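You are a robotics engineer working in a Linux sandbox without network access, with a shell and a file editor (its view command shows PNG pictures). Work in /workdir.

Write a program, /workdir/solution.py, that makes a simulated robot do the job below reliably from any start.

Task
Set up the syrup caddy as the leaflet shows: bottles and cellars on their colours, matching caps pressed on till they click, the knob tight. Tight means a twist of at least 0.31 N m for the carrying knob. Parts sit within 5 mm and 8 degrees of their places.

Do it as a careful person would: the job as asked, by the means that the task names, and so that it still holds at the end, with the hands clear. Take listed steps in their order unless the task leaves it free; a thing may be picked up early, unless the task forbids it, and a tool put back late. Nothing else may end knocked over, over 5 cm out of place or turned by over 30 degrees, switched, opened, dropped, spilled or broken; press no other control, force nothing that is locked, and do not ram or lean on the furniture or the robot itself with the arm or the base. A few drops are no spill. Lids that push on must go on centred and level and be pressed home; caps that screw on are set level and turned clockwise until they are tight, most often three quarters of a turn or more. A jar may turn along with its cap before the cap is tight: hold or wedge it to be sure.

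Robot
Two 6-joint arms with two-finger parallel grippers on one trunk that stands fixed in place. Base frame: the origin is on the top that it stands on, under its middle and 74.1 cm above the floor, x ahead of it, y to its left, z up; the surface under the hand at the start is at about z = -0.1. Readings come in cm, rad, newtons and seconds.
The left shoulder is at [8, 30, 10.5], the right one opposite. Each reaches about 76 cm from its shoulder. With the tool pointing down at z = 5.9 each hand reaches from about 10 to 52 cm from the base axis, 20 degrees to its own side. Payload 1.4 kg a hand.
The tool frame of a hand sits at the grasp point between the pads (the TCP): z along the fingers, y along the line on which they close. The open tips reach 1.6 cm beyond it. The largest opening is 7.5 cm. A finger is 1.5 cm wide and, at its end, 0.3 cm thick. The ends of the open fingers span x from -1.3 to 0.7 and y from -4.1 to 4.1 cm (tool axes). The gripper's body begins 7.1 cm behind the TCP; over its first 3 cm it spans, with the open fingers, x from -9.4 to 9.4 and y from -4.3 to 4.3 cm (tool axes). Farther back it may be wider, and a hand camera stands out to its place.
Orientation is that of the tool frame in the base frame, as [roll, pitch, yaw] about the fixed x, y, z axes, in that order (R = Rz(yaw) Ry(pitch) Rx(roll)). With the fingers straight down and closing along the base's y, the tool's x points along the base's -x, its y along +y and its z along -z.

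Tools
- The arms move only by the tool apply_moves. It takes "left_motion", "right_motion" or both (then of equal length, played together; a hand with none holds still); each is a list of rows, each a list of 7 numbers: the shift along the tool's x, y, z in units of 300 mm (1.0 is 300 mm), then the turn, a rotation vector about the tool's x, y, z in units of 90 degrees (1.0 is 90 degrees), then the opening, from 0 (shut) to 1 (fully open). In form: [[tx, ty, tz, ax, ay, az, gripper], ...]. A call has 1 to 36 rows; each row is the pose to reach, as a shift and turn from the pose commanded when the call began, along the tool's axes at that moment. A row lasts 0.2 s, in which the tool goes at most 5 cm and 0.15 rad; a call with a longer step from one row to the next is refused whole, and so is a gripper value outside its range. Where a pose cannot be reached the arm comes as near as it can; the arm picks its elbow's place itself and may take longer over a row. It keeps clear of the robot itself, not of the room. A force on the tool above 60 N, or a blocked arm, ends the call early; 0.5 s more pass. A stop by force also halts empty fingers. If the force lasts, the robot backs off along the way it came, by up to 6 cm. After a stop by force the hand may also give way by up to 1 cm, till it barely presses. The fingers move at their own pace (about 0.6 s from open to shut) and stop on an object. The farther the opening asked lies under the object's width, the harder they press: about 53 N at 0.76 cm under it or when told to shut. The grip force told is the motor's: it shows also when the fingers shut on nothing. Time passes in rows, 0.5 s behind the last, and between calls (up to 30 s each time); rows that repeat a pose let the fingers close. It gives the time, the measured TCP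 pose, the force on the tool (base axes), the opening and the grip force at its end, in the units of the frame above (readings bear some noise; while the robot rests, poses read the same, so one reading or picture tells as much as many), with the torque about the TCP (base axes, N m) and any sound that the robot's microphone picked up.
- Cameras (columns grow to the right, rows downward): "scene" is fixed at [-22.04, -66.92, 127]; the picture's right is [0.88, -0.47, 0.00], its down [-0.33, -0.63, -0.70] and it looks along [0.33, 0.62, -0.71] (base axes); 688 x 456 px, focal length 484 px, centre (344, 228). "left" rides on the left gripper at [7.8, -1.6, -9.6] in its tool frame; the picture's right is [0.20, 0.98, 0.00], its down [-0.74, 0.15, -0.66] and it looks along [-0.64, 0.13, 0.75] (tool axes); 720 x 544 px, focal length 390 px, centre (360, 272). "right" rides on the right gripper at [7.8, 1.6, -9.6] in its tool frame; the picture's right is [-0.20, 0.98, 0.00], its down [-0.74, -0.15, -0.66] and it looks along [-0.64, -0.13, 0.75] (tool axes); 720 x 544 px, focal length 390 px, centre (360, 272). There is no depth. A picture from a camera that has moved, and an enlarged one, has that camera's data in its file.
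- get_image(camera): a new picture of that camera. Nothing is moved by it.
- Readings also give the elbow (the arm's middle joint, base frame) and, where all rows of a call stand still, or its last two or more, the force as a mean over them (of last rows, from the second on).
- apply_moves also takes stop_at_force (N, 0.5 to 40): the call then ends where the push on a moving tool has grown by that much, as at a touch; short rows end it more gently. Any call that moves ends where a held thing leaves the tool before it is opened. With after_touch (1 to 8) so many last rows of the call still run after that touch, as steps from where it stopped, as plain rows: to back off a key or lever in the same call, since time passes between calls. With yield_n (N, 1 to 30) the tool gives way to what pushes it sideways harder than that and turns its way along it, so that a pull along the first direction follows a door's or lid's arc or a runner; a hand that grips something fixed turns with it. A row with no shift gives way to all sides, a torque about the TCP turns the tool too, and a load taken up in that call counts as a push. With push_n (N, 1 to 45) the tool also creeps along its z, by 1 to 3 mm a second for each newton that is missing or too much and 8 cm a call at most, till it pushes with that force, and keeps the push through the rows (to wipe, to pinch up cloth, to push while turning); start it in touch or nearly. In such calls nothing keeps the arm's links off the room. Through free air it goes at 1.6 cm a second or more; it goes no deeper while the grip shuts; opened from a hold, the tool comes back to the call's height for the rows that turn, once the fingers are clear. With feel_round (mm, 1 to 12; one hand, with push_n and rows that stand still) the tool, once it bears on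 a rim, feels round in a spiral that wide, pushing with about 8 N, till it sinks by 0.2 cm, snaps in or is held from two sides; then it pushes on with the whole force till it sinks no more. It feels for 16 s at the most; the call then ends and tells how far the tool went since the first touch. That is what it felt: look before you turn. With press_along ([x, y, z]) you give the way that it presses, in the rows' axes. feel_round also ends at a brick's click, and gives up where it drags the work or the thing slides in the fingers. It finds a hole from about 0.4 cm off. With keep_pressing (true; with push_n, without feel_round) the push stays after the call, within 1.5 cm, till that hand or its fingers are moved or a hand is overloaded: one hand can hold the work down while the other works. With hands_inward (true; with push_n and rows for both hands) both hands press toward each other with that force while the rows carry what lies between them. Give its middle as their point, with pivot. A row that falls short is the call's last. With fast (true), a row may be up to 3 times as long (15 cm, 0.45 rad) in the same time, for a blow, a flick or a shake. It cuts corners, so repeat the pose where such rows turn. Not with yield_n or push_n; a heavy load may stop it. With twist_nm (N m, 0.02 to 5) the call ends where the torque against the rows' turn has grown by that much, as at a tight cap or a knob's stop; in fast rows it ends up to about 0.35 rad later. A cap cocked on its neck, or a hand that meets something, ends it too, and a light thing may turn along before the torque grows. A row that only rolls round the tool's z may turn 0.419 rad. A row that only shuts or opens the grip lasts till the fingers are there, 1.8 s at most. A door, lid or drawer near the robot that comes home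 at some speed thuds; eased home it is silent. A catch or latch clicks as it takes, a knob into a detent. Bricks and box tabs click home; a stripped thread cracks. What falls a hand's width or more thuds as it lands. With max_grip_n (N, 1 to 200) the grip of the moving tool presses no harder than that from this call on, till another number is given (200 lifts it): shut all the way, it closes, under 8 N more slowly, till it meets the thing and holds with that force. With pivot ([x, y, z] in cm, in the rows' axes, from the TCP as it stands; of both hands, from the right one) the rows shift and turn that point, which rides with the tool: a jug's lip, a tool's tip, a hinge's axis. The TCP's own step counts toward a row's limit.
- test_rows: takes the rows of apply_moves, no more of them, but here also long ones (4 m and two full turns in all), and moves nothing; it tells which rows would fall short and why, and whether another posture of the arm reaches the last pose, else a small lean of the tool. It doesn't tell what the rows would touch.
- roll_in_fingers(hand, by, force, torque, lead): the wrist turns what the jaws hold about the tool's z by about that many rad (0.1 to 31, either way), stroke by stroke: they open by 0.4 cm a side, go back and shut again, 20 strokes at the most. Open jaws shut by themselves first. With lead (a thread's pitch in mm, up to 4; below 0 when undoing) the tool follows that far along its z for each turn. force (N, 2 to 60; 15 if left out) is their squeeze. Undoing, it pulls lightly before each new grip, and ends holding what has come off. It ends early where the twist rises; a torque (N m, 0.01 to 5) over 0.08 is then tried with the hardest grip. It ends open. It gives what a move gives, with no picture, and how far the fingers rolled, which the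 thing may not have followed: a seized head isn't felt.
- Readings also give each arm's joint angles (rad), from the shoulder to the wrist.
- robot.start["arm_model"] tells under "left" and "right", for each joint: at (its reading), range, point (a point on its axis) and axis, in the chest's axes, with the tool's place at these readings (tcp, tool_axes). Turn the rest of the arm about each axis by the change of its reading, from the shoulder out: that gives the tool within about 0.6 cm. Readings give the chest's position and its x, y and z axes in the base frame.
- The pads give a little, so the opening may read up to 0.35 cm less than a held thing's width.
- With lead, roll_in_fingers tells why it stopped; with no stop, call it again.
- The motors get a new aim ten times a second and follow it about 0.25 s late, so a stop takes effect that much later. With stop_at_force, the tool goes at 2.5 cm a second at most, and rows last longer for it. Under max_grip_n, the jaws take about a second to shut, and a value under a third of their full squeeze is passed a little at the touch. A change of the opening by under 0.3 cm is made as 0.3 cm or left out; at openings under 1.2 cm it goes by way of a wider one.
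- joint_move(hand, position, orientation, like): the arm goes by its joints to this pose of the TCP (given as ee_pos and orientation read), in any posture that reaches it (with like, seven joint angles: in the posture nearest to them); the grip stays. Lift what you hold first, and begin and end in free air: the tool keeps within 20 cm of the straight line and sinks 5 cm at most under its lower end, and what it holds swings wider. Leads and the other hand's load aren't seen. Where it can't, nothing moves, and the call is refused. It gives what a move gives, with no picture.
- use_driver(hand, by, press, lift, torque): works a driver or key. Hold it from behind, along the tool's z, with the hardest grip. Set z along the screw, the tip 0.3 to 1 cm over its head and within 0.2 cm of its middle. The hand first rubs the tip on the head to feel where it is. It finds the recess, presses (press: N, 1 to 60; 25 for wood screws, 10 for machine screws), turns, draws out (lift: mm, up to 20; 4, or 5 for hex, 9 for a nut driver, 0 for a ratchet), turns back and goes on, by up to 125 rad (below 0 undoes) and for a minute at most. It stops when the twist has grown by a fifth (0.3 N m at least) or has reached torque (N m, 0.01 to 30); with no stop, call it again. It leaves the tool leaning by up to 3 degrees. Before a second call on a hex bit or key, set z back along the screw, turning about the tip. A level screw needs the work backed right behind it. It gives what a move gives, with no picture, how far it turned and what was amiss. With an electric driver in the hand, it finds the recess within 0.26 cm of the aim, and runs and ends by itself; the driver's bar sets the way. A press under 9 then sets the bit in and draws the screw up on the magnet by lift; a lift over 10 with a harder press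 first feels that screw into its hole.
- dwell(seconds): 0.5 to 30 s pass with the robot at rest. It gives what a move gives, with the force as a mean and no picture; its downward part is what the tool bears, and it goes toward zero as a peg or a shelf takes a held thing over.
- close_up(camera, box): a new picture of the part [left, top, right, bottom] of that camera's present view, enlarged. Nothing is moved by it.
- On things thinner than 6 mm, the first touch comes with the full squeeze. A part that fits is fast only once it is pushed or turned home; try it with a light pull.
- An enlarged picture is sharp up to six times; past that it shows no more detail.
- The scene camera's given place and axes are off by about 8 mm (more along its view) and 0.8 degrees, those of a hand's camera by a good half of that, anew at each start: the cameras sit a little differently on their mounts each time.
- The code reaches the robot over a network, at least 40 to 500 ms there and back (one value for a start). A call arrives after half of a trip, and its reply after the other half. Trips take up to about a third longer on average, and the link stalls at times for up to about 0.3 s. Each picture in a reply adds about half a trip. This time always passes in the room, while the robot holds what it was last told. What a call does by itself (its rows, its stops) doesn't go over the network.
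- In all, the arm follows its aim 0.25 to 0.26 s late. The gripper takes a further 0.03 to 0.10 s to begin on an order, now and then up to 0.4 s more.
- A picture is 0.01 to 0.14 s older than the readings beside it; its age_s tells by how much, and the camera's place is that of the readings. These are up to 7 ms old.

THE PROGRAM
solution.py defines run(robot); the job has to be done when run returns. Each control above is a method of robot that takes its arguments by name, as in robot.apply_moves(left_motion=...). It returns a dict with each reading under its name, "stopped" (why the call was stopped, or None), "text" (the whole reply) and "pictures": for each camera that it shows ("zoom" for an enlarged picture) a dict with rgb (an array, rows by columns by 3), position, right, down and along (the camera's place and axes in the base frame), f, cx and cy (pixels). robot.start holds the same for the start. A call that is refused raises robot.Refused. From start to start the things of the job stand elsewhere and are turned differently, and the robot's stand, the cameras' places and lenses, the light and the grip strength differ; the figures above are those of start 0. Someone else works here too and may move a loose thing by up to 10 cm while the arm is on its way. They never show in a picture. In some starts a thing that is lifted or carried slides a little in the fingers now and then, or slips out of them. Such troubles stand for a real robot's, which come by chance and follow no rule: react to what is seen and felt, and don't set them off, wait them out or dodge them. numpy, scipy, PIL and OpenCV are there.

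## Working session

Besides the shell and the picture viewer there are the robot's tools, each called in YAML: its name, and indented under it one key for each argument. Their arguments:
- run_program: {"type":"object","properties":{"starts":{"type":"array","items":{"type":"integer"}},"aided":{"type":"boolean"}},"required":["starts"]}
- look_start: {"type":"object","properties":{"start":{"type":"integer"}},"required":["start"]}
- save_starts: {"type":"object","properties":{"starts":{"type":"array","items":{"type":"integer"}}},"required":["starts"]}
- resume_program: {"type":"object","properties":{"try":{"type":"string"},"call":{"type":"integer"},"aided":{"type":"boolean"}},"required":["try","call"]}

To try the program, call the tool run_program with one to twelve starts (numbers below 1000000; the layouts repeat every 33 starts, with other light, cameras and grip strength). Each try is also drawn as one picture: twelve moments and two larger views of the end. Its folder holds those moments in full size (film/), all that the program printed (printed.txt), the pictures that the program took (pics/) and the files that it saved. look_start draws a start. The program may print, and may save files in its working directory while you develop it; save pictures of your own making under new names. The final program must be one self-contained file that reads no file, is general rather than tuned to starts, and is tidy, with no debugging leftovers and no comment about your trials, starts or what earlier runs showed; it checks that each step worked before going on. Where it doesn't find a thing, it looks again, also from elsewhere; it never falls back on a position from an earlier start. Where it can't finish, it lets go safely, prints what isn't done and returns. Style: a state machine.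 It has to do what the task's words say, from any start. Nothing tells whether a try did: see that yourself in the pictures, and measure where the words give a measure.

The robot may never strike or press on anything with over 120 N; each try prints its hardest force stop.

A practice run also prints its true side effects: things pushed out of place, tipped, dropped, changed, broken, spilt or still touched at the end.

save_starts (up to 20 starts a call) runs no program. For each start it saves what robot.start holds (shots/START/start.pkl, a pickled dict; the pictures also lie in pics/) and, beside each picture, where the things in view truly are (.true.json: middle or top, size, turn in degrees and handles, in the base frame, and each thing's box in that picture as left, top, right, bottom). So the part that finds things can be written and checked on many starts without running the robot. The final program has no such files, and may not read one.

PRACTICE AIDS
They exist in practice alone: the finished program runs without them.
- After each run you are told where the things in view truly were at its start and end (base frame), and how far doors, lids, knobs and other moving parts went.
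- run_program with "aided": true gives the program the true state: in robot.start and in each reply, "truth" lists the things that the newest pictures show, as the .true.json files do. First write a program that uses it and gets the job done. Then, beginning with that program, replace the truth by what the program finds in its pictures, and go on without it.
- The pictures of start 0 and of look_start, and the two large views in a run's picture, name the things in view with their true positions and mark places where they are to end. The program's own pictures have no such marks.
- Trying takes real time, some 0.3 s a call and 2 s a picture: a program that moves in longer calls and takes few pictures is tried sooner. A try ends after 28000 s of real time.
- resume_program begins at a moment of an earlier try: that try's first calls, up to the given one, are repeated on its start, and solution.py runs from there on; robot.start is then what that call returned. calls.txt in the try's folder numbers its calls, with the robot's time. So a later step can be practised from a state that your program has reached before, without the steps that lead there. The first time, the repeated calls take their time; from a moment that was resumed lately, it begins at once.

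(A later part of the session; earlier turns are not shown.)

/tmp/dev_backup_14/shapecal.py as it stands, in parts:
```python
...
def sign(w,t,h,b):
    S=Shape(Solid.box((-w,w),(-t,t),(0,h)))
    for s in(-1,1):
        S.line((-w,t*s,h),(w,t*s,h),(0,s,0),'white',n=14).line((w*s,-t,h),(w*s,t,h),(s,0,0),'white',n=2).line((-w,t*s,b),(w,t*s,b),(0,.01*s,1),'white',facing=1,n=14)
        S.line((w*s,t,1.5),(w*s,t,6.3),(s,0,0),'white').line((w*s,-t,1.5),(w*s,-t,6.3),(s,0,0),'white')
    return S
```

run_program:
  starts: [26,27,28,29,30,31,32]
  aided: false

```text
start 26: the program ran to its end; ended at 1148 s after 655 calls; force stops 0; side effects: none; picture: runs/067_start26/film.png
truly, at the start (base frame, cm): syrup caddy base middle [29.8, -16.5, 7.2], turned -92.0 degrees; maple syrup bottle middle [43.8, 2.5, 5.2], turned -89.0 degrees; cherry syrup bottle middle [43.6, 16.5, 5.2], turned -89.0 degrees; blueberry syrup bottle middle [43.7, 9.5, 5.2], turned -89.0 degrees; apple syrup bottle middle [37.3, 12.9, 5.2], turned -89.0 degrees; small pepper cellar middle [24.8, 5.1, 4.1], turned -89.0 degrees; guide plate middle [41.1, -39.4, 2.9], turned -87.0 degrees; short spacer middle [29.4, -33.0, 1.7], turned -87.0 degrees; long spacer middle [30.7, -48.4, 3.4], turned -156.0 degrees; hotcake sign middle [24.0, -44.8, 4.1], turned -87.0 degrees; yellow pour cap middle [31.6, 16.3, 2.0], turned -89.0 degrees; blue pour cap middle [31.7, 9.3, 2.0], turned -89.0 degrees; green pour cap middle [37.8, 5.4, 2.0], turned -89.0 degrees; carrying knob middle [24.5, -34.5, 2.3], turned 159.0 degrees; brown drying tray middle [34.3, -39.8, 0.8], turned -87.0 degrees; red napkin middle [28.7, 36.3, 1.4], its own corners [[25.0, 39.0, 0.0], [21.2, 30.3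, 1.3], [27.2, 21.9, 0.1], [40.1, 44.2, 0.0]], 37% lying open
truly, at the end (base frame, cm): syrup caddy base middle [29.2, -16.0, 7.2], turned -97.0 degrees; maple syrup bottle middle [26.0, -9.4, 6.0], turned -113.0 degrees; cherry syrup bottle middle [24.5, -21.4, 6.0], turned -141.0 degrees; blueberry syrup bottle middle [32.1, -10.4, 6.0], turned -119.0 degrees; apple syrup bottle middle [30.5, -22.4, 6.0], turned -45.0 degrees; small salt cellar middle [24.4, -15.4, 4.9], turned -157.0 degrees; small pepper cellar middle [32.4, -16.5, 4.9], turned -103.0 degrees; guide plate middle [28.4, -15.9, 5.4], turned -97.0 degrees; long spacer middle [28.3, -15.9, 10.0], turned -112.0 degrees; yellow pour cap middle [26.0, -9.4, 11.2], turned -96.0 degrees; red pour cap middle [24.5, -21.4, 11.2], turned 0.0 degrees; blue pour cap middle [32.1, -10.4, 11.2], turned -96.0 degrees; green pour cap middle [30.5, -22.4, 11.2], turned -178.0 degrees; carrying knob middle [28.4, -15.9, 15.0], turned -143.0 degrees; red napkin middle [28.7, 36.3, 1.4], its own corners [[25.0, 39.0, 0.0], [21.2, 30.3, 1.3], [27.2, 21.9, 0.1], [40.1, 44.2, 0.0]], 37% lying open; brown drying tray middle [34.3, -39.8, 0.8], turned -87.0 degrees
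The knob is tight: 0.58 N m.
The caddy is set up.

start 27: the program ran to its end; ended at 1153 s after 639 calls; force stops 0; side effects: none; picture: runs/067_start27/film.png
truly, at the start (base frame, cm): syrup caddy base middle [29.5, -4.1, 6.3], turned -104.0 degrees; maple syrup bottle middle [50.0, 9.7, 4.3], turned -102.0 degrees; cherry syrup bottle middle [54.3, 24.6, 4.3], turned 123.0 degrees; blueberry syrup bottle middle [51.5, 16.5, 4.3], turned -102.0 degrees; apple syrup bottle middle [43.2, 24.7, 4.3], turned 70.0 degrees; small salt cellar middle [33.2, 21.4, 3.2], turned -178.0 degrees; small pepper cellar middle [32.0, 16.5, 3.2], turned -102.0 degrees; guide plate middle [39.4, -31.0, 2.0], turned -102.0 degrees; short spacer middle [23.3, -20.6, 0.8], turned -22.0 degrees; long spacer middle [29.0, -30.6, 2.5], turned 34.0 degrees; hotcake sign middle [21.5, -31.9, 3.2], turned -102.0 degrees; yellow pour cap middle [35.9, 28.8, 1.1], turned -94.0 degrees; red pour cap middle [36.9, 13.5, 1.1], turned -50.0 degrees; blue pour cap middle [39.7, 19.0, 1.1], turned -102.0 degrees; green pour cap middle [44.8, 13.8, 1.1], turned -102.0 degrees; carrying knob middle [27.0, -35.1, 1.4], turned -102.0 degrees
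truly, at the end (base frame, cm): syrup caddy base middle [38.5, -5.9, 6.3], turned -107.0 degrees; maple syrup bottle middle [36.4, 1.0, 5.1], turned -142.0 degrees; cherry syrup bottle middle [33.0, -10.6, 5.1], turned 144.0 degrees; blueberry syrup bottle middle [42.4, -0.7, 5.1], turned 172.0 degrees; apple syrup bottle middle [38.7, -12.4, 5.1], turned 62.0 degrees; small salt cellar middle [33.9, -4.3, 4.0], turned 54.0 degrees; small pepper cellar middle [41.4, -6.9, 4.0], turned -44.0 degrees; guide plate middle [37.7, -5.7, 4.5], turned -108.0 degrees; long spacer middle [37.6, -5.6, 9.1], turned 68.0 degrees; hotcake sign middle [45.1, -7.9, 4.0], turned -107.0 degrees; yellow pour cap middle [36.4, 1.0, 10.3], turned 83.0 degrees; red pour cap middle [33.0, -10.6, 10.3], turned -69.0 degrees; blue pour cap middle [42.4, -0.7, 10.3], turned -172.0 degrees; green pour cap middle [38.7, -12.4, 10.3], turned -60.0 degrees; carrying knob middle [37.7, -5.7, 14.1], turned -49.0 degrees; teal t-shirt middle [19.8, -52.6, 1.3], its own corners (two of the hem, then the upper outer ends) [[18.5, -47.2, -0.6], [20.3, -53.2, -0.8], [13.1, -54.6, -0.8], [31.9, -50.7, -0.8]], the middle of its top edge [22.3, -57.8, -0.7], 22% lying open
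The knob is tight: 0.59 N m.
The caddy is set up.

start 28: the program ran to its end; ended at 1203 s after 668 calls; force stops 0; side effects: none; picture: runs/067_start28/film.png
truly, at the start (base frame, cm): syrup caddy base middle [38.3, 2.8, 7.1], turned 178.0 degrees; maple syrup bottle middle [49.7, 16.4, 5.1], turned -100.0 degrees; cherry syrup bottle middle [52.3, 30.2, 5.1], turned -100.0 degrees; blueberry syrup bottle middle [51.9, 23.8, 5.1], turned 71.0 degrees; apple syrup bottle middle [45.4, 27.9, 5.1], turned -100.0 degrees; small salt cellar middle [31.9, 34.8, 4.0], turned -31.0 degrees; small pepper cellar middle [31.6, 22.8, 4.0], turned -100.0 degrees; guide plate middle [39.1, -24.4, 2.8], turned -96.0 degrees; long spacer middle [23.4, -19.5, 3.3], turned -144.0 degrees; hotcake sign middle [21.4, -27.0, 4.0], turned -96.0 degrees; yellow pour cap middle [40.5, 32.3, 1.9], turned -100.0 degrees; red pour cap middle [37.9, 18.6, 1.9], turned -100.0 degrees; blue pour cap middle [37.9, 26.0, 1.9], turned 105.0 degrees; green pour cap middle [44.4, 20.4, 1.9], turned -100.0 degrees; carrying knob middle [27.1, -29.6, 2.2], turned -96.0 degrees; grey drying tray middle [42.2, 24.9, 0.4], turned -100.0 degrees
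truly, at the end (base frame, cm): syrup caddy base middle [38.2, 2.8, 7.1], turned 177.0 degrees; maple syrup bottle middle [44.4, 6.6, 5.9], turned 176.0 degrees; cherry syrup bottle middle [32.4, 6.9, 5.9], turned -146.0 degrees; blueberry syrup bottle middle [44.1, 0.4, 5.9], turned 66.0 degrees; apple syrup bottle middle [32.1, 0.9, 5.9], turned 138.0 degrees; small salt cellar middle [38.3, 7.7, 4.8], turned -131.0 degrees; small pepper cellar middle [38.1, -0.3, 4.8], turned -170.0 degrees; guide plate middle [38.2, 3.6, 5.3], turned -2.0 degrees; long spacer middle [38.2, 3.5, 9.9], turned -74.0 degrees; hotcake sign middle [37.9, -4.0, 4.8], turned 178.0 degrees; yellow pour cap middle [44.4, 6.6, 11.1], turned -125.0 degrees; red pour cap middle [32.4, 6.9, 11.1], turned -35.0 degrees; blue pour cap middle [44.1, 0.4, 11.1], turned 80.0 degrees; green pour cap middle [32.1, 0.9, 11.1], turned -73.0 degrees; carrying knob middle [38.2, 3.6, 14.9], turned -28.0 degrees; teal t-shirt middle [20.8, -46.6, 2.1], its own corners (two of the hem, then the upper outer ends) [[19.5, -41.2, 0.2], [21.4, -47.1, 0.1], [14.2, -48.7, 0.0], [33.0, -44.4, 0.0]], the middle of its top edge [23.5, -51.7, 0.1], 22% lying open
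The knob is tight: 0.56 N m.
The caddy is set up.

start 29: the program ran to its end; ended at 1177 s after 655 calls; force stops 0; side effects: none; picture: runs/067_start29/film.png
truly, at the start (base frame, cm): syrup caddy base middle [31.8, 6.6, 7.2], turned -106.0 degrees; maple syrup bottle middle [49.7, 22.7, 5.1], turned -94.0 degrees; cherry syrup bottle middle [50.7, 36.6, 5.1], turned -94.0 degrees; blueberry syrup bottle middle [50.2, 29.6, 5.1], turned -94.0 degrees; apple syrup bottle middle [44.1, 33.6, 5.1], turned -94.0 degrees; small salt cellar middle [31.5, 35.0, 4.0], turned -94.0 degrees; small pepper cellar middle [30.9, 27.0, 4.0], turned -94.0 degrees; guide plate middle [43.1, -20.6, 2.8], turned -94.0 degrees; short spacer middle [32.1, -15.5, 1.6], turned -176.0 degrees; long spacer middle [26.5, -14.7, 3.4], turned 166.0 degrees; hotcake sign middle [25.5, -24.0, 4.1], turned -94.0 degrees; yellow pour cap middle [38.7, 37.5, 2.0], turned -94.0 degrees; red pour cap middle [36.1, 25.1, 2.0], turned 69.0 degrees; blue pour cap middle [38.2, 30.5, 2.0], turned -94.0 degrees; green pour cap middle [43.5, 20.8, 2.0], turned 155.0 degrees; carrying knob middle [31.2, -28.8, 2.3], turned 54.0 degrees
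truly, at the end (base frame, cm): syrup caddy base middle [31.8, 6.6, 7.2], turned -106.0 degrees; maple syrup bottle middle [30.0, 13.5, 5.9], turned -144.0 degrees; cherry syrup bottle middle [26.3, 2.1, 5.9], turned -75.0 degrees; blueberry syrup bottle middle [35.5, 11.5, 5.9], turned -13.0 degrees; apple syrup bottle middle [32.1, 0.4, 5.9], turned -137.0 degrees; small salt cellar middle [27.1, 8.1, 4.8], turned 96.0 degrees; small pepper cellar middle [34.6, 5.6, 4.8], turned -65.0 degrees; guide plate middle [31.0, 6.8, 5.3], turned -107.0 degrees; long spacer middle [30.9, 6.8, 9.9], turned -152.0 degrees; hotcake sign middle [38.5, 4.6, 4.9], turned -106.0 degrees; yellow pour cap middle [30.0, 13.5, 11.2], turned 107.0 degrees; red pour cap middle [26.3, 2.1, 11.2], turned -127.0 degrees; blue pour cap middle [35.5, 11.5, 11.2], turned -95.0 degrees; green pour cap middle [32.1, 0.4, 11.2], turned 33.0 degrees; carrying knob middle [31.0, 6.8, 14.9], turned 41.0 degrees; teal t-shirt middle [27.8, -43.1, 2.1], its own corners (two of the hem, then the upper outer ends) [[25.8, -37.9, 0.2], [28.4, -43.5, 0.1], [21.4, -45.9, 0.0], [39.6, -39.6, 0.1]], the middle of its top edge [31.0, -47.9, 0.1], 22% lying open
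The knob is tight: 0.54 N m.
The caddy is set up.

start 30: the program ran to its end; ended at 1245 s after 687 calls; force stops 0; side effects: none; picture: runs/067_start30/film.png
truly, at the start (base frame, cm): syrup caddy base middle [30.2, -1.1, 6.4], turned 84.0 degrees; maple syrup bottle middle [45.5, 14.7, 4.4], turned -94.0 degrees; cherry syrup bottle middle [46.5, 28.6, 4.4], turned -94.0 degrees; blueberry syrup bottle middle [46.0, 21.6, 4.4], turned -94.0 degrees; apple syrup bottle middle [40.0, 25.6, 4.4], turned -94.0 degrees; small salt cellar middle [25.4, 23.2, 3.3], turned 26.0 degrees; small pepper cellar middle [24.6, 15.2, 3.3], turned -82.0 degrees; guide plate middle [40.3, -27.1, 2.1], turned -94.0 degrees; short spacer middle [27.5, -19.8, 0.9], turned -107.0 degrees; long spacer middle [30.8, -26.1, 2.6], turned -76.0 degrees; hotcake sign middle [22.7, -30.3, 3.3], turned -94.0 degrees; yellow pour cap middle [39.5, 31.1, 1.2], turned -6.0 degrees; red pour cap middle [33.5, 15.5, 1.2], turned -94.0 degrees; blue pour cap middle [33.1, 23.4, 1.2], turned 178.0 degrees; green pour cap middle [39.7, 18.1, 1.2], turned -94.0 degrees; carrying knob middle [22.4, -19.7, 1.5], turned -106.0 degrees
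truly, at the end (base frame, cm): syrup caddy base middle [30.2, -1.2, 6.4], turned 84.0 degrees; maple syrup bottle middle [33.3, -7.5, 5.2], turned -123.0 degrees; cherry syrup bottle middle [34.6, 4.3, 5.2], turned -3.0 degrees; blueberry syrup bottle middle [27.3, -6.7, 5.2], turned -122.0 degrees; apple syrup bottle middle [28.6, 5.1, 5.2], turned -153.0 degrees; small salt cellar middle [34.8, -1.8, 4.1], turned 66.0 degrees; small pepper cellar middle [27.0, -0.8, 4.1], turned 167.0 degrees; guide plate middle [31.0, -1.3, 4.5], turned -96.0 degrees; long spacer middle [30.9, -1.2, 9.2], turned -7.0 degrees; hotcake sign middle [23.4, -0.4, 4.1], turned -96.0 degrees; yellow pour cap middle [33.3, -7.5, 10.4], turned 22.0 degrees; red pour cap middle [34.6, 4.3, 10.4], turned -11.0 degrees; blue pour cap middle [27.3, -6.7, 10.4], turned 97.0 degrees; green pour cap middle [28.6, 5.1, 10.4], turned -142.0 degrees; carrying knob middle [31.0, -1.2, 14.2], turned -177.0 degrees; teal t-shirt middle [23.7, -51.1, 1.3], its own corners (two of the hem, then the upper outer ends) [[21.7, -45.9, -0.5], [24.2, -51.6, -0.7], [17.3, -53.9, -0.7], [35.5, -47.6, -0.7]], the middle of its top edge [26.8, -55.9, -0.7], 22% lying open
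The knob is tight: 0.55 N m.
insert: the sign jams on its way in
insert: the sign jams on its way in
The caddy is set up.

start 31: the program ran to its end; ended at 1378 s after 701 calls; force stops 0; side effects: none; picture: runs/067_start31/film.png
truly, at the start (base frame, cm): syrup caddy base middle [36.8, -16.6, 6.8], turned -91.0 degrees; maple syrup bottle middle [45.3, 0.2, 4.7], turned -92.0 degrees; cherry syrup bottle middle [45.7, 14.2, 4.7], turned -92.0 degrees; blueberry syrup bottle middle [45.5, 7.2, 4.7], turned -92.0 degrees; apple syrup bottle middle [39.3, 10.9, 4.7], turned -92.0 degrees; small salt cellar middle [26.6, 11.8, 3.6], turned -92.0 degrees; small pepper cellar middle [26.4, 0.5, 3.6], turned -26.0 degrees; guide plate middle [41.2, -40.7, 2.4], turned -89.0 degrees; short spacer middle [25.9, -32.5, 1.2], turned -9.0 degrees; long spacer middle [27.5, -39.0, 3.0], turned 98.0 degrees; hotcake sign middle [23.9, -45.5, 3.7], turned -89.0 degrees; yellow pour cap middle [31.6, 13.0, 1.6], turned -83.0 degrees; red pour cap middle [33.3, 0.6, 1.6], turned -92.0 degrees; blue pour cap middle [33.5, 7.6, 1.6], turned -92.0 degrees; green pour cap middle [39.4, 3.4, 1.6], turned -92.0 degrees; carrying knob middle [30.0, -47.4, 1.9], turned -89.0 degrees
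truly, at the end (base frame, cm): syrup caddy base middle [36.6, -16.4, 6.8], turned -92.0 degrees; maple syrup bottle middle [33.0, -10.4, 5.5], turned -110.0 degrees; cherry syrup bottle middle [32.5, -22.3, 5.5], turned -132.0 degrees; blueberry syrup bottle middle [39.1, -10.6, 5.5], turned -170.0 degrees; apple syrup bottle middle [38.5, -22.4, 5.5], turned -42.0 degrees; small salt cellar middle [31.6, -16.1, 4.4], turned -148.0 degrees; small pepper cellar middle [39.7, -16.5, 4.4], turned -118.0 degrees; guide plate middle [35.8, -16.4, 4.9], turned -94.0 degrees; long spacer middle [35.9, -16.4, 9.6], turned 89.0 degrees; hotcake sign middle [43.5, -16.6, 4.5], turned 88.0 degrees; yellow pour cap middle [33.0, -10.4, 10.8], turned 150.0 degrees; red pour cap middle [32.5, -22.3, 10.8], turned -89.0 degrees; blue pour cap middle [39.1, -10.6, 10.8], turned -118.0 degrees; green pour cap middle [38.5, -22.4, 10.8], turned -167.0 degrees; carrying knob middle [35.8, -16.4, 14.6], turned -17.0 degrees; red napkin middle [31.9, 34.7, 1.0], its own corners [[28.3, 37.7, -0.4], [24.1, 29.1, 0.9], [29.6, 20.4, -0.3], [43.7, 42.1, -0.4]], 37% lying open
The knob is tight: 0.54 N m.
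insert: the sign comes down on something
insert: the sign comes down on something
The caddy is set up.

start 32: the program ran to its end; ended at 1598 s after 756 calls; force stops 0; side effects: none; picture: runs/067_start32/film.png
truly, at the start (base frame, cm): syrup caddy base middle [21.2, -20.4, 7.1], turned -150.0 degrees; maple syrup bottle middle [46.7, -8.2, 5.0], turned 164.0 degrees; cherry syrup bottle middle [48.1, 5.2, 5.0], turned -103.0 degrees; blueberry syrup bottle middle [46.5, -1.6, 5.0], turned -103.0 degrees; apple syrup bottle middle [41.1, 3.2, 5.0], turned -103.0 degrees; small salt cellar middle [28.8, 6.3, 3.9], turned -102.0 degrees; small pepper cellar middle [29.3, 1.0, 3.9], turned 5.0 degrees; guide plate middle [33.8, -50.1, 2.7], turned -99.0 degrees; short spacer middle [19.0, -53.4, 1.5], turned 88.0 degrees; long spacer middle [18.0, -40.9, 3.3], turned 166.0 degrees; hotcake sign middle [16.0, -51.8, 4.0], turned -99.0 degrees; yellow pour cap middle [35.2, 6.8, 1.9], turned -98.0 degrees; red pour cap middle [33.6, -4.4, 1.9], turned 0.0 degrees; blue pour cap middle [34.8, 0.9, 1.9], turned -102.0 degrees; green pour cap middle [39.8, -4.3, 1.9], turned -103.0 degrees; carrying knob middle [21.6, -47.6, 2.2], turned 127.0 degrees
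truly, at the end (base frame, cm): syrup caddy base middle [21.1, -20.2, 7.1], turned -151.0 degrees; maple syrup bottle middle [24.4, -14.0, 5.8], turned 141.0 degrees; cherry syrup bottle middle [13.8, -19.7, 5.8], turned -111.0 degrees; blueberry syrup bottle middle [27.3, -19.1, 5.8], turned 7.0 degrees; apple syrup bottle middle [16.9, -25.2, 5.8], turned -82.0 degrees; small salt cellar middle [18.6, -16.1, 4.7], turned 175.0 degrees; small pepper cellar middle [22.6, -23.0, 4.7], turned 168.0 degrees; guide plate middle [20.7, -19.5, 5.2], turned 30.0 degrees; long spacer middle [20.8, -19.4, 9.9], turned -91.0 degrees; hotcake sign middle [24.4, -26.2, 4.8], turned 30.0 degrees; yellow pour cap middle [24.4, -14.0, 11.1], turned -76.0 degrees; red pour cap middle [13.8, -19.7, 11.1], turned -39.0 degrees; blue pour cap middle [27.3, -19.1, 11.1], turned -127.0 degrees; green pour cap middle [16.9, -25.2, 11.1], turned -141.0 degrees; carrying knob middle [20.7, -19.5, 14.9], turned -171.0 degrees; brown drying tray middle [27.1, -49.0, 0.6], turned -99.0 degrees
The knob is tight: 0.61 N m.
pick: things are not where they were
pick: the fingers did not get the blue bottle
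insert: the blue bottle comes down on something
insert: the blue bottle comes down on something
insert: the blue bottle comes down on something
insert: the sign does not go in
The caddy is set up.
```

```bash
cd /workdir/dev; ls ../runs/067_start26 ../runs/067_start26/film; cat > measure.py <<'E'
"""measure.py: stdin lines 'start cx cy yaw | yellow red blue green salt pepper sign(x y each)'"""
import sys,numpy as np
S=[(-6,-3.1),(6,-3.1),(-6,3.1),(6,3.1),(0,-4),(0,4),(0,7.7)]; N='yellow red blue green salt pepper sign'.split()
for l in sys.stdin:
    v=np.array(l.split(),float); a=np.radians(v[3]); R=np.array([[np.cos(a),-np.sin(a)],[np.sin(a),np.cos(a)]]); c=v[1:3]-R@(0,.8)
    print(int(v[0]),*['%s %.2f'%(n,np.linalg.norm(p-c-R@s)) for n,s,p in zip(N,S,v[4:].reshape(-1,2))])
E
python measure.py <<'E'
26 29.2 -16.0 -97 26.0 -9.4 24.5 -21.4 32.1 -10.4 30.5 -22.4 24.4 -15.4 32.4 -16.5
27 38.5 -5.9 -107 36.4 1.0 33.0 -10.6 42.4 -0.7 38.7 -12.4 33.9 -4.3 41.4 -6.9 45.1 -7.9
28 38.2 2.8 177 44.4 6.6 32.4 6.9 44.1 0.4 32.1 0.9 38.3 7.7 38.1 -0.3 37.9 -4.0
29 31.8 6.6 -106 30.0 13.5 26.3 2.1 35.5 11.5 32.1 0.4 27.1 8.1 34.6 5.6 38.5 4.6
30 30.2 -1.2 84 33.3 -7.5 34.6 4.3 27.3 -6.7 28.6 5.1 34.8 -1.8 27.0 -0.8 23.4 -0.4
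31 36.6 -16.4 -92 33.0 -10.4 32.5 -22.3 39.1 -10.6 38.5 -22.4 31.6 -16.1 39.7 -16.5 43.5 -16.6
32 21.1 -20.2 -151 24.4 -14.0 13.8 -19.7 27.3 -19.1 16.9 -25.2 18.6 -16.1 22.6 -23.0 24.4 -26.2
E
```

```text
../runs/067_start26:
calls.txt
film
film.png
pics
printed.txt
solution.py

../runs/067_start26/film:
00_0s.png
01_43s.png
02_69s.png
03_119s.png
04_206s.png
05_296s.png
06_368s.png
07_506s.png
08_692s.png
09_899s.png
10_999s.png
11_1148s.png
26 yellow 0.18 red 0.13 blue 0.14 green 0.30 salt 0.04 pepper 0.11
27 yellow 0.13 red 0.10 blue 0.14 green 0.26 salt 0.20 pepper 0.17 sign 0.02
28 yellow 0.22 red 0.11 blue 0.21 green 0.08 salt 0.18 pepper 0.12 sign 0.11
29 yellow 0.30 red 0.22 blue 0.29 green 0.33 salt 0.20 pepper 0.30 sign 0.12
30 yellow 0.17 red 0.12 blue 0.23 green 0.11 salt 0.20 pepper 0.07 sign 0.10
31 yellow 0.16 red 0.04 blue 0.12 green 0.20 salt 0.24 pepper 0.10 sign 0.04
32 yellow 0.13 red 0.16 blue 0.26 green 0.10 salt 0.20 pepper 0.05 sign 0.06
```

View /workdir/runs/067_start26/film.png

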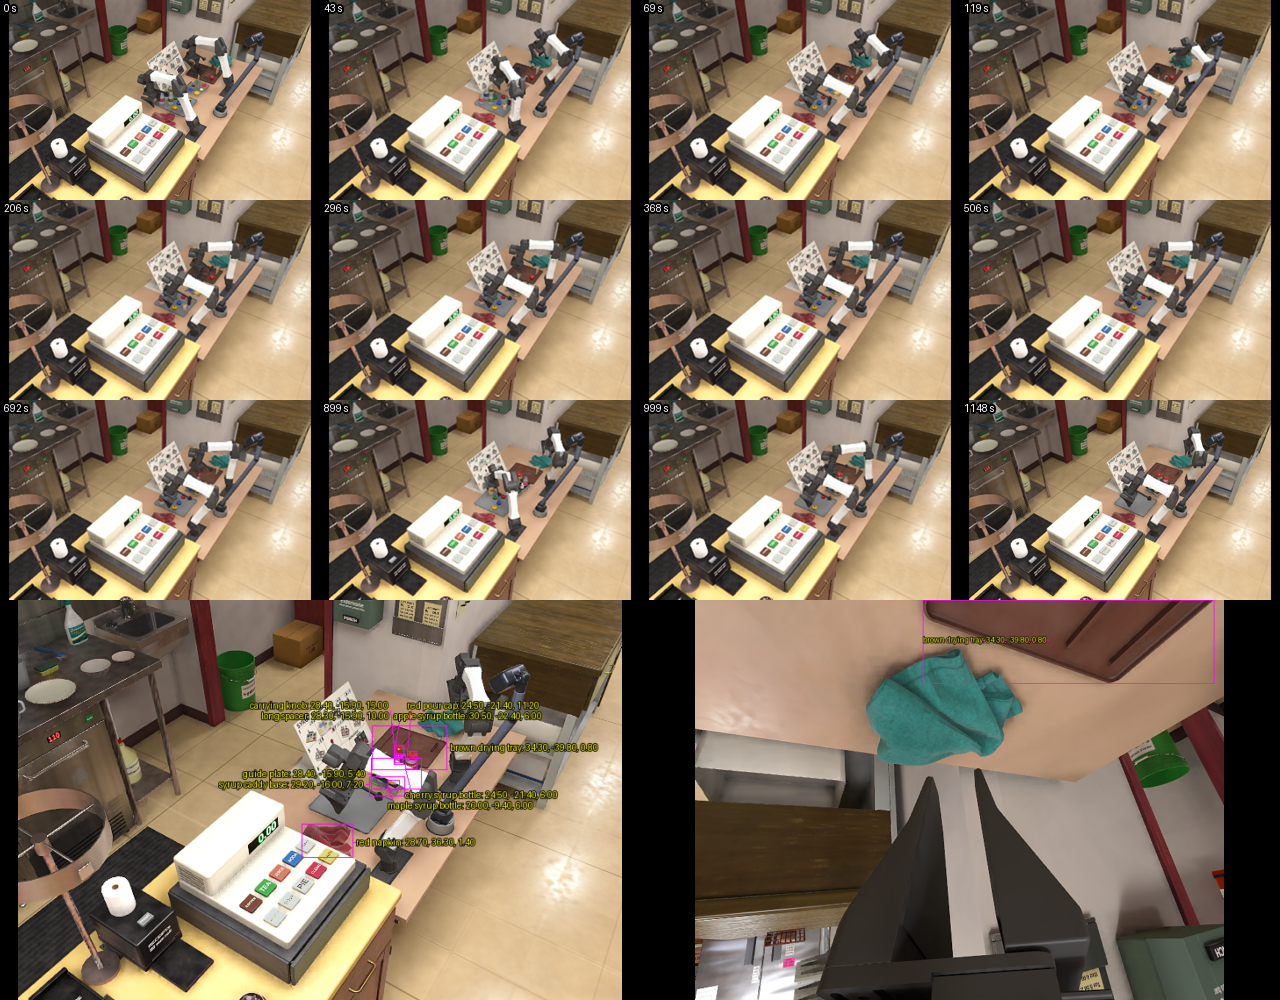

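View /workdir/runs/067_start27/film.png

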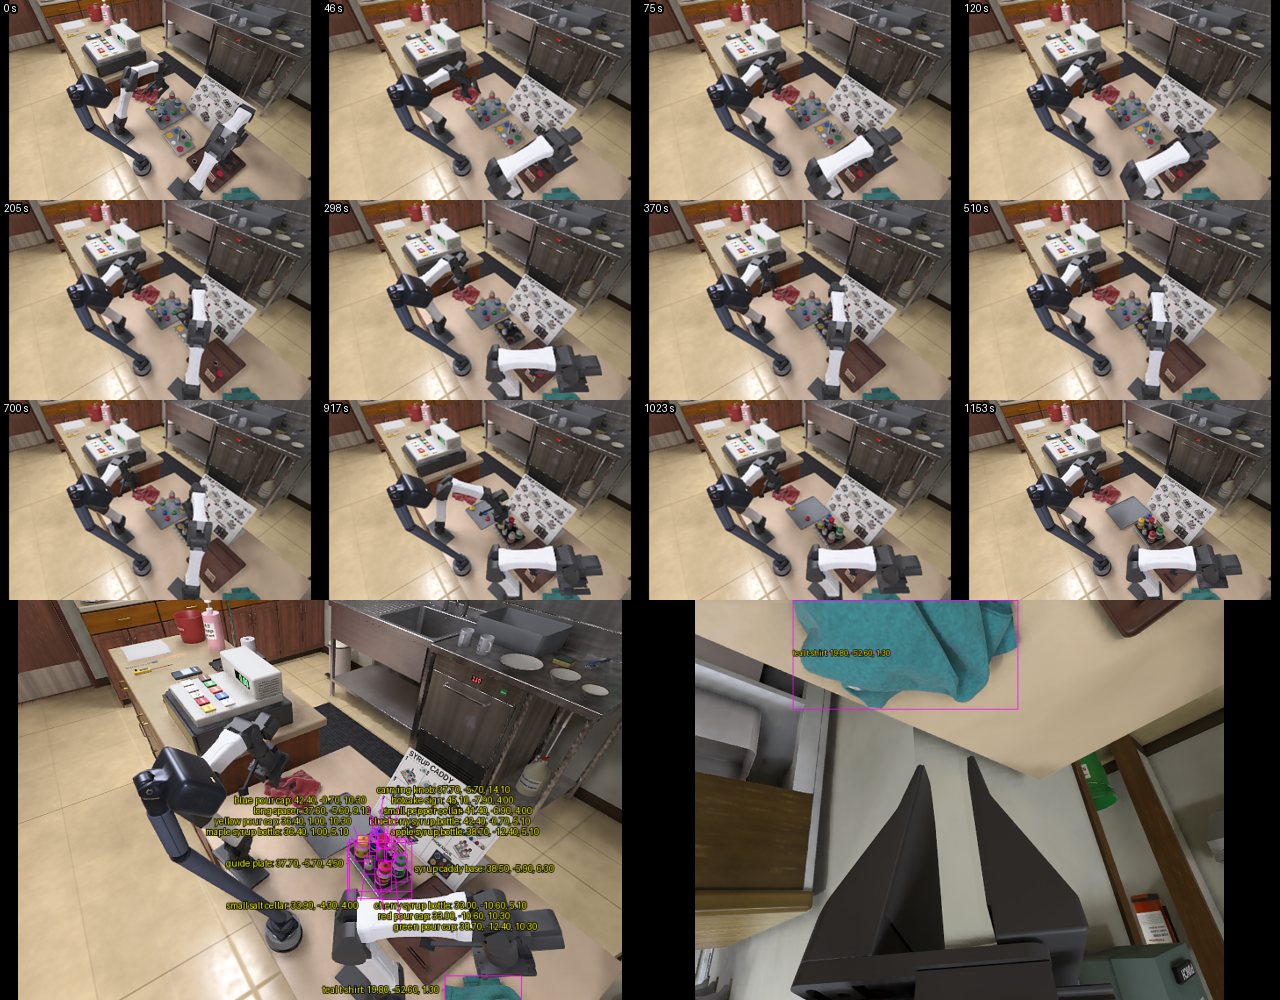

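```bash
cd /workdir/runs; cat ../dev/mont.py; for s in 26 30 31 32; do ls 067_start$s/pics | grep -v json | tail -2;  ls 067_start$s/pics | wc -l; done; cat ../dev/replay.py
```

```text
import sys,cv2,numpy as np
def mont(ims,cols,w=None):
    if w: ims=[cv2.resize(i,(w,int(i.shape[0]*w/i.shape[1])),interpolation=cv2.INTER_AREA) for i in ims]
    H=max(i.shape[0] for i in ims);W=max(i.shape[1] for i in ims)
    ims=[np.pad(i,((0,H-i.shape[0]),(0,W-i.shape[1]),(0,0))) for i in ims]
    while len(ims)%cols: ims.append(np.zeros_like(ims[0]))
    return np.vstack([np.hstack(ims[i:i+cols]) for i in range(0,len(ims),cols)])
if __name__=='__main__':
    out,cols,w=sys.argv[1],int(sys.argv[2]),int(sys.argv[3])
    ims=[]
    for f in sys.argv[4:]:
        i=cv2.imread(f); cv2.putText(i,f.split('/')[-1][:-4],(4,18),0,.6,(0,255,255),2); ims.append(i)
    cv2.imwrite(out,mont(ims,cols,w))
704_right.png
707_right.png
222
741_right.png
743_right.png
236
756_right.png
758_right.png
236
811_right.png
813_right.png
282
"""replay.py RUN:start ... : replay the sightings of the assembly; errors of each seat against the visible parts"""
import sys,re,os
if os.environ.get('OLD'): sys.path.insert(0,'/tmp/dev_old')
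from mock import *
quiet=[]; builtins.trace=lambda *a: quiet.append(a[0])
def tpose(n):
    t=true_of(n); return shift(*t[:3])@turn(2,t[3]*DEG)
for run in sys.argv[1:]:
    t0=time.process_time(); d=rundir(run); ev=[]; quiet.clear()
    for l in open(d+'/trace.txt').read().split('\n'):
        m=re.match(r'\[(\d+)\|.*?\] (.*)',l)
        if m and m[2].startswith('====='): ev.append([int(m[1]),*m[2][6:].split(' ',1),[]])
        if m and m[2].startswith('shot '): ev[-1][3].append(int(m[2].split()[1]))
    k=next(i for i,e in enumerate(ev) if e[1]=='pick'); job,_=load_job(run,ev[k][0]); sc=job.scene; out=[]; qs=[]; bad=[]
    for c,lab,name,ns in ev[k:]:
        if name=='None': continue
        job.step=st=next(s for s in STEPS if s.name==name); th=job.thing
        if lab=='insert':
            th.rests_at(job.seat(st),*((.1,1.5,(.1,.7)) if os.environ.get('OLD') else (2*st.play,2,(.05,.5)))); th.placed=True
        if lab=='line_up': th.mark,th.held,th.placed=None,True,False
        if lab=='screw': sc.unsettle()
        if lab=='release':
            th.fastened=bool(st.finish); sc.unsettle()
            if ns:
                shots=[load_shot(run,n,sc) for n in ns]; nxt=load_job(run,next(e[0] for e in ev if e[0]>c))[0].scene.caddy.pose
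                sc.unsettle(.4,3.,upright(nxt,0)@inverse(upright(sc.caddy.pose,0)))
                for s in shots: sc.observe(s,sc.assembly())
        for n in ns if lab in('pick','line_up','check') else []:
            s=load_shot(run,n,sc)
            if lab=='pick': sc.observe(s); continue
            fits=sc.follow(s,[(th.shape,inverse(s.model.eye())@s.raw['load_pose'],.1)] if s.raw['load'] else []); qs+=[f.quality for f in fits.values()]
            if lab=='check' and n==ns[-1] and not job.sits(st): bad.append(name)
            if lab=='line_up' and n==ns[-1] and sc.things['knob'].placed:
                P=sc.things['guide plate'].pose; C=sc.caddy.pose
                if name.endswith('cap'): out.append('%.2f'%np.linalg.norm((job.seat(st)-P)[:2,3]-(true_of(st.mate)-true_of('guide plate'))[:2]))
                else: out.append('%+.1f°'%wrap((yaw_of(C)-yaw_of(P))/DEG-true_of('caddy')[3]+true_of('guide plate')[3],180))
    print(run,' '.join(out),'slid',quiet.count('SLID'),'renewed',quiet.count('renewed'),'q %.3f'%np.mean(qs),bad,'%ds'%(time.process_time()-t0),flush=True)
```

```bash
cd /workdir/runs; python ../dev/mont.py /tmp/o/m67.png 2 600 067_start26/pics/707_right.png 067_start30/pics/743_right.png 067_start31/pics/758_right.png 067_start32/pics/813_right.png; cd ../dev; python build.py dev
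```

```text
2602 lines
```

View /tmp/o/m67.png

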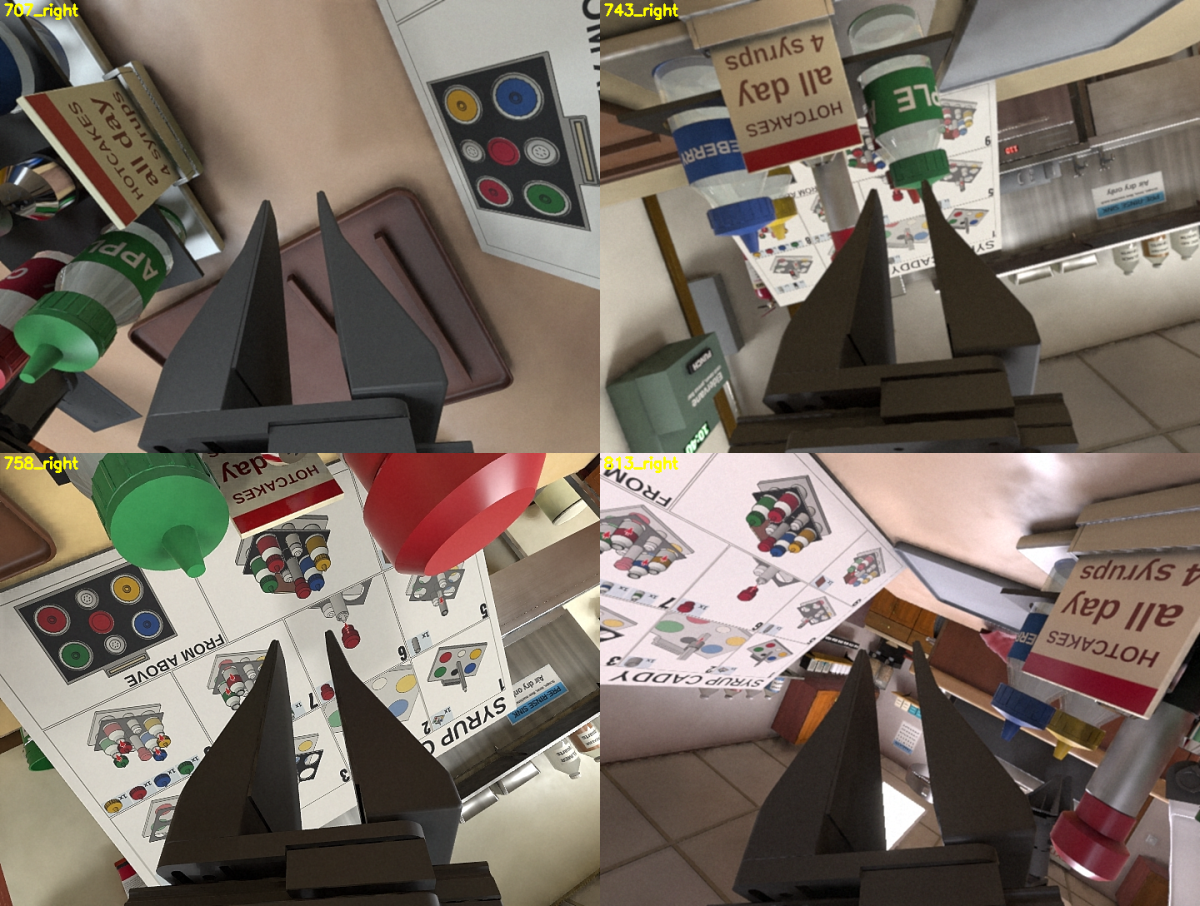

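run_program:
  starts: [30,31,32]
  aided: true

```text
start 30: the program ran to its end; ended at 1155 s after 642 calls; force stops 0; side effects: none; picture: runs/068_start30/film.png
truly, at the start (base frame, cm): syrup caddy base middle [30.2, -1.1, 6.4], turned 84.0 degrees; maple syrup bottle middle [45.5, 14.7, 4.4], turned -94.0 degrees; cherry syrup bottle middle [46.5, 28.6, 4.4], turned -94.0 degrees; blueberry syrup bottle middle [46.0, 21.6, 4.4], turned -94.0 degrees; apple syrup bottle middle [40.0, 25.6, 4.4], turned -94.0 degrees; small salt cellar middle [25.4, 23.2, 3.3], turned 26.0 degrees; small pepper cellar middle [24.6, 15.2, 3.3], turned -82.0 degrees; guide plate middle [40.3, -27.1, 2.1], turned -94.0 degrees; short spacer middle [27.5, -19.8, 0.9], turned -107.0 degrees; long spacer middle [30.8, -26.1, 2.6], turned -76.0 degrees; hotcake sign middle [22.7, -30.3, 3.3], turned -94.0 degrees; yellow pour cap middle [39.5, 31.1, 1.2], turned -6.0 degrees; red pour cap middle [33.5, 15.5, 1.2], turned -94.0 degrees; blue pour cap middle [33.1, 23.4, 1.2], turned 178.0 degrees; green pour cap middle [39.7, 18.1, 1.2], turned -94.0 degrees; carrying knob middle [22.4, -19.7, 1.5], turned -106.0 degrees
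truly, at the end (base frame, cm): syrup caddy base middle [30.2, -1.1, 6.4], turned 84.0 degrees; maple syrup bottle middle [33.3, -7.4, 5.2], turned -123.0 degrees; cherry syrup bottle middle [34.7, 4.2, 5.2], turned -3.0 degrees; blueberry syrup bottle middle [27.2, -6.7, 5.2], turned -123.0 degrees; apple syrup bottle middle [28.4, 5.1, 5.2], turned -152.0 degrees; small salt cellar middle [34.8, -1.7, 4.1], turned 66.0 degrees; small pepper cellar middle [26.9, -0.8, 4.1], turned 167.0 degrees; guide plate middle [31.0, -1.2, 4.5], turned -96.0 degrees; long spacer middle [30.9, -1.2, 9.2], turned -6.0 degrees; hotcake sign middle [23.4, -0.5, 4.1], turned -96.0 degrees; yellow pour cap middle [33.3, -7.4, 10.4], turned 19.0 degrees; red pour cap middle [34.7, 4.2, 10.4], turned -14.0 degrees; blue pour cap middle [27.2, -6.7, 10.4], turned 98.0 degrees; green pour cap middle [28.4, 5.1, 10.4], turned -145.0 degrees; carrying knob middle [31.0, -1.2, 14.2], turned -175.0 degrees; teal t-shirt middle [23.7, -51.1, 1.3], its own corners (two of the hem, then the upper outer ends) [[21.7, -45.9, -0.5], [24.2, -51.6, -0.7], [17.3, -53.9, -0.7], [35.5, -47.6, -0.7]], the middle of its top edge [26.8, -55.9, -0.7], 22% lying open
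The knob is tight: 0.53 N m.
The caddy is set up.

start 31: the program ran to its end; ended at 1370 s after 685 calls; force stops 0; side effects: none; picture: runs/068_start31/film.png
truly, at the start (base frame, cm): syrup caddy base middle [36.8, -16.6, 6.8], turned -91.0 degrees; maple syrup bottle middle [45.3, 0.2, 4.7], turned -92.0 degrees; cherry syrup bottle middle [45.7, 14.2, 4.7], turned -92.0 degrees; blueberry syrup bottle middle [45.5, 7.2, 4.7], turned -92.0 degrees; apple syrup bottle middle [39.3, 10.9, 4.7], turned -92.0 degrees; small salt cellar middle [26.6, 11.8, 3.6], turned -92.0 degrees; small pepper cellar middle [26.4, 0.5, 3.6], turned -26.0 degrees; guide plate middle [41.2, -40.7, 2.4], turned -89.0 degrees; short spacer middle [25.9, -32.5, 1.2], turned -9.0 degrees; long spacer middle [27.5, -39.0, 3.0], turned 98.0 degrees; hotcake sign middle [23.9, -45.5, 3.7], turned -89.0 degrees; yellow pour cap middle [31.6, 13.0, 1.6], turned -83.0 degrees; red pour cap middle [33.3, 0.6, 1.6], turned -92.0 degrees; blue pour cap middle [33.5, 7.6, 1.6], turned -92.0 degrees; green pour cap middle [39.4, 3.4, 1.6], turned -92.0 degrees; carrying knob middle [30.0, -47.4, 1.9], turned -89.0 degrees
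truly, at the end (base frame, cm): syrup caddy base middle [36.1, -16.1, 6.8], turned -95.0 degrees; maple syrup bottle middle [32.7, -9.7, 5.5], turned -109.0 degrees; cherry syrup bottle middle [31.7, -21.6, 5.5], turned -126.0 degrees; blueberry syrup bottle middle [38.8, -10.4, 5.5], turned -95.0 degrees; small salt cellar middle [31.2, -15.6, 4.4], turned -146.0 degrees; guide plate middle [35.3, -16.0, 4.9], turned -94.0 degrees; hotcake sign middle [43.0, -16.8, 4.5], turned 85.0 degrees; yellow pour cap middle [32.7, -9.7, 10.8], turned -73.0 degrees; red pour cap middle [31.7, -21.6, 10.8], turned -95.0 degrees; blue pour cap middle [38.8, -10.4, 10.8], turned -107.0 degrees; carrying knob middle [35.3, -16.0, 14.6], turned -23.0 degrees; red napkin middle [31.9, 34.7, 1.0], its own corners [[28.3, 37.7, -0.4], [24.1, 29.1, 0.9], [29.6, 20.4, -0.3], [43.7, 42.1, -0.4]], 37% lying open; brown drying tray middle [34.4, -40.8, 0.3], turned -89.0 degrees; teal t-shirt middle [26.3, -66.4, 1.7], its own corners (two of the hem, then the upper outer ends) [[24.1, -61.3, -0.2], [26.8, -66.8, -0.3], [20.0, -69.5, -0.4], [37.9, -62.4, -0.3]], the middle of its top edge [29.6, -71.0, -0.3], 22% lying open; grey drying tray middle [36.5, 7.5, 0.1], turned -92.0 degrees
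The knob is tight: 0.55 N m.
pick: things are not where they were
The caddy is set up.

start 32: the program ran to its end; ended at 2128 s after 995 calls; force stops 0; side effects: none; picture: runs/068_start32/film.png
truly, at the start (base frame, cm): syrup caddy base middle [21.2, -20.4, 7.1], turned -150.0 degrees; maple syrup bottle middle [46.7, -8.2, 5.0], turned 164.0 degrees; cherry syrup bottle middle [48.1, 5.2, 5.0], turned -103.0 degrees; blueberry syrup bottle middle [46.5, -1.6, 5.0], turned -103.0 degrees; apple syrup bottle middle [41.1, 3.2, 5.0], turned -103.0 degrees; small salt cellar middle [28.8, 6.3, 3.9], turned -102.0 degrees; small pepper cellar middle [29.3, 1.0, 3.9], turned 5.0 degrees; guide plate middle [33.8, -50.1, 2.7], turned -99.0 degrees; short spacer middle [19.0, -53.4, 1.5], turned 88.0 degrees; long spacer middle [18.0, -40.9, 3.3], turned 166.0 degrees; hotcake sign middle [16.0, -51.8, 4.0], turned -99.0 degrees; yellow pour cap middle [35.2, 6.8, 1.9], turned -98.0 degrees; red pour cap middle [33.6, -4.4, 1.9], turned 0.0 degrees; blue pour cap middle [34.8, 0.9, 1.9], turned -102.0 degrees; green pour cap middle [39.8, -4.3, 1.9], turned -103.0 degrees; carrying knob middle [21.6, -47.6, 2.2], turned 127.0 degrees
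truly, at the end (base frame, cm): syrup caddy base middle [21.2, -20.5, 7.1], turned -150.0 degrees; maple syrup bottle middle [24.5, -14.1, 5.8], turned 112.0 degrees; cherry syrup bottle middle [14.0, -20.3, 5.8], turned -85.0 degrees; blueberry syrup bottle middle [27.3, -19.6, 5.8], turned -164.0 degrees; apple syrup bottle middle [17.0, -25.6, 5.8], turned -83.0 degrees; small salt cellar middle [18.8, -16.5, 4.7], turned 175.0 degrees; small pepper cellar middle [22.8, -23.2, 4.7], turned 169.0 degrees; guide plate middle [20.8, -19.8, 5.2], turned 30.0 degrees; long spacer middle [20.7, -19.8, 9.9], turned -97.0 degrees; hotcake sign middle [24.5, -26.6, 4.8], turned 30.0 degrees; yellow pour cap middle [24.5, -14.1, 11.1], turned -135.0 degrees; red pour cap middle [14.0, -20.3, 11.1], turned 81.0 degrees; blue pour cap middle [27.3, -19.6, 11.1], turned -127.0 degrees; green pour cap middle [17.0, -25.6, 11.1], turned -140.0 degrees; carrying knob middle [20.8, -19.8, 14.9], turned -174.0 degrees; brown drying tray middle [27.1, -49.0, 0.6], turned -99.0 degrees
line_up: the short spacer does not sit in the fingers as it should
line_up: the short spacer does not sit in the fingers as it should
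line_up: the short spacer does not sit in the fingers as it should
line_up: the short spacer does not sit in the fingers as it should
line_up: the short spacer does not sit in the fingers as it should
line_up: stopped in row 6 (right hand): the held thing left the tool; the commanded pose is now the measured one
The knob is tight: 0.51 N m.
insert: the red bottle does not go in
insert: the red bottle does not go in
insert: the red bottle does not go in
pick: things are not where they were
insert: the sign jams on its way in
The caddy is set up.
```

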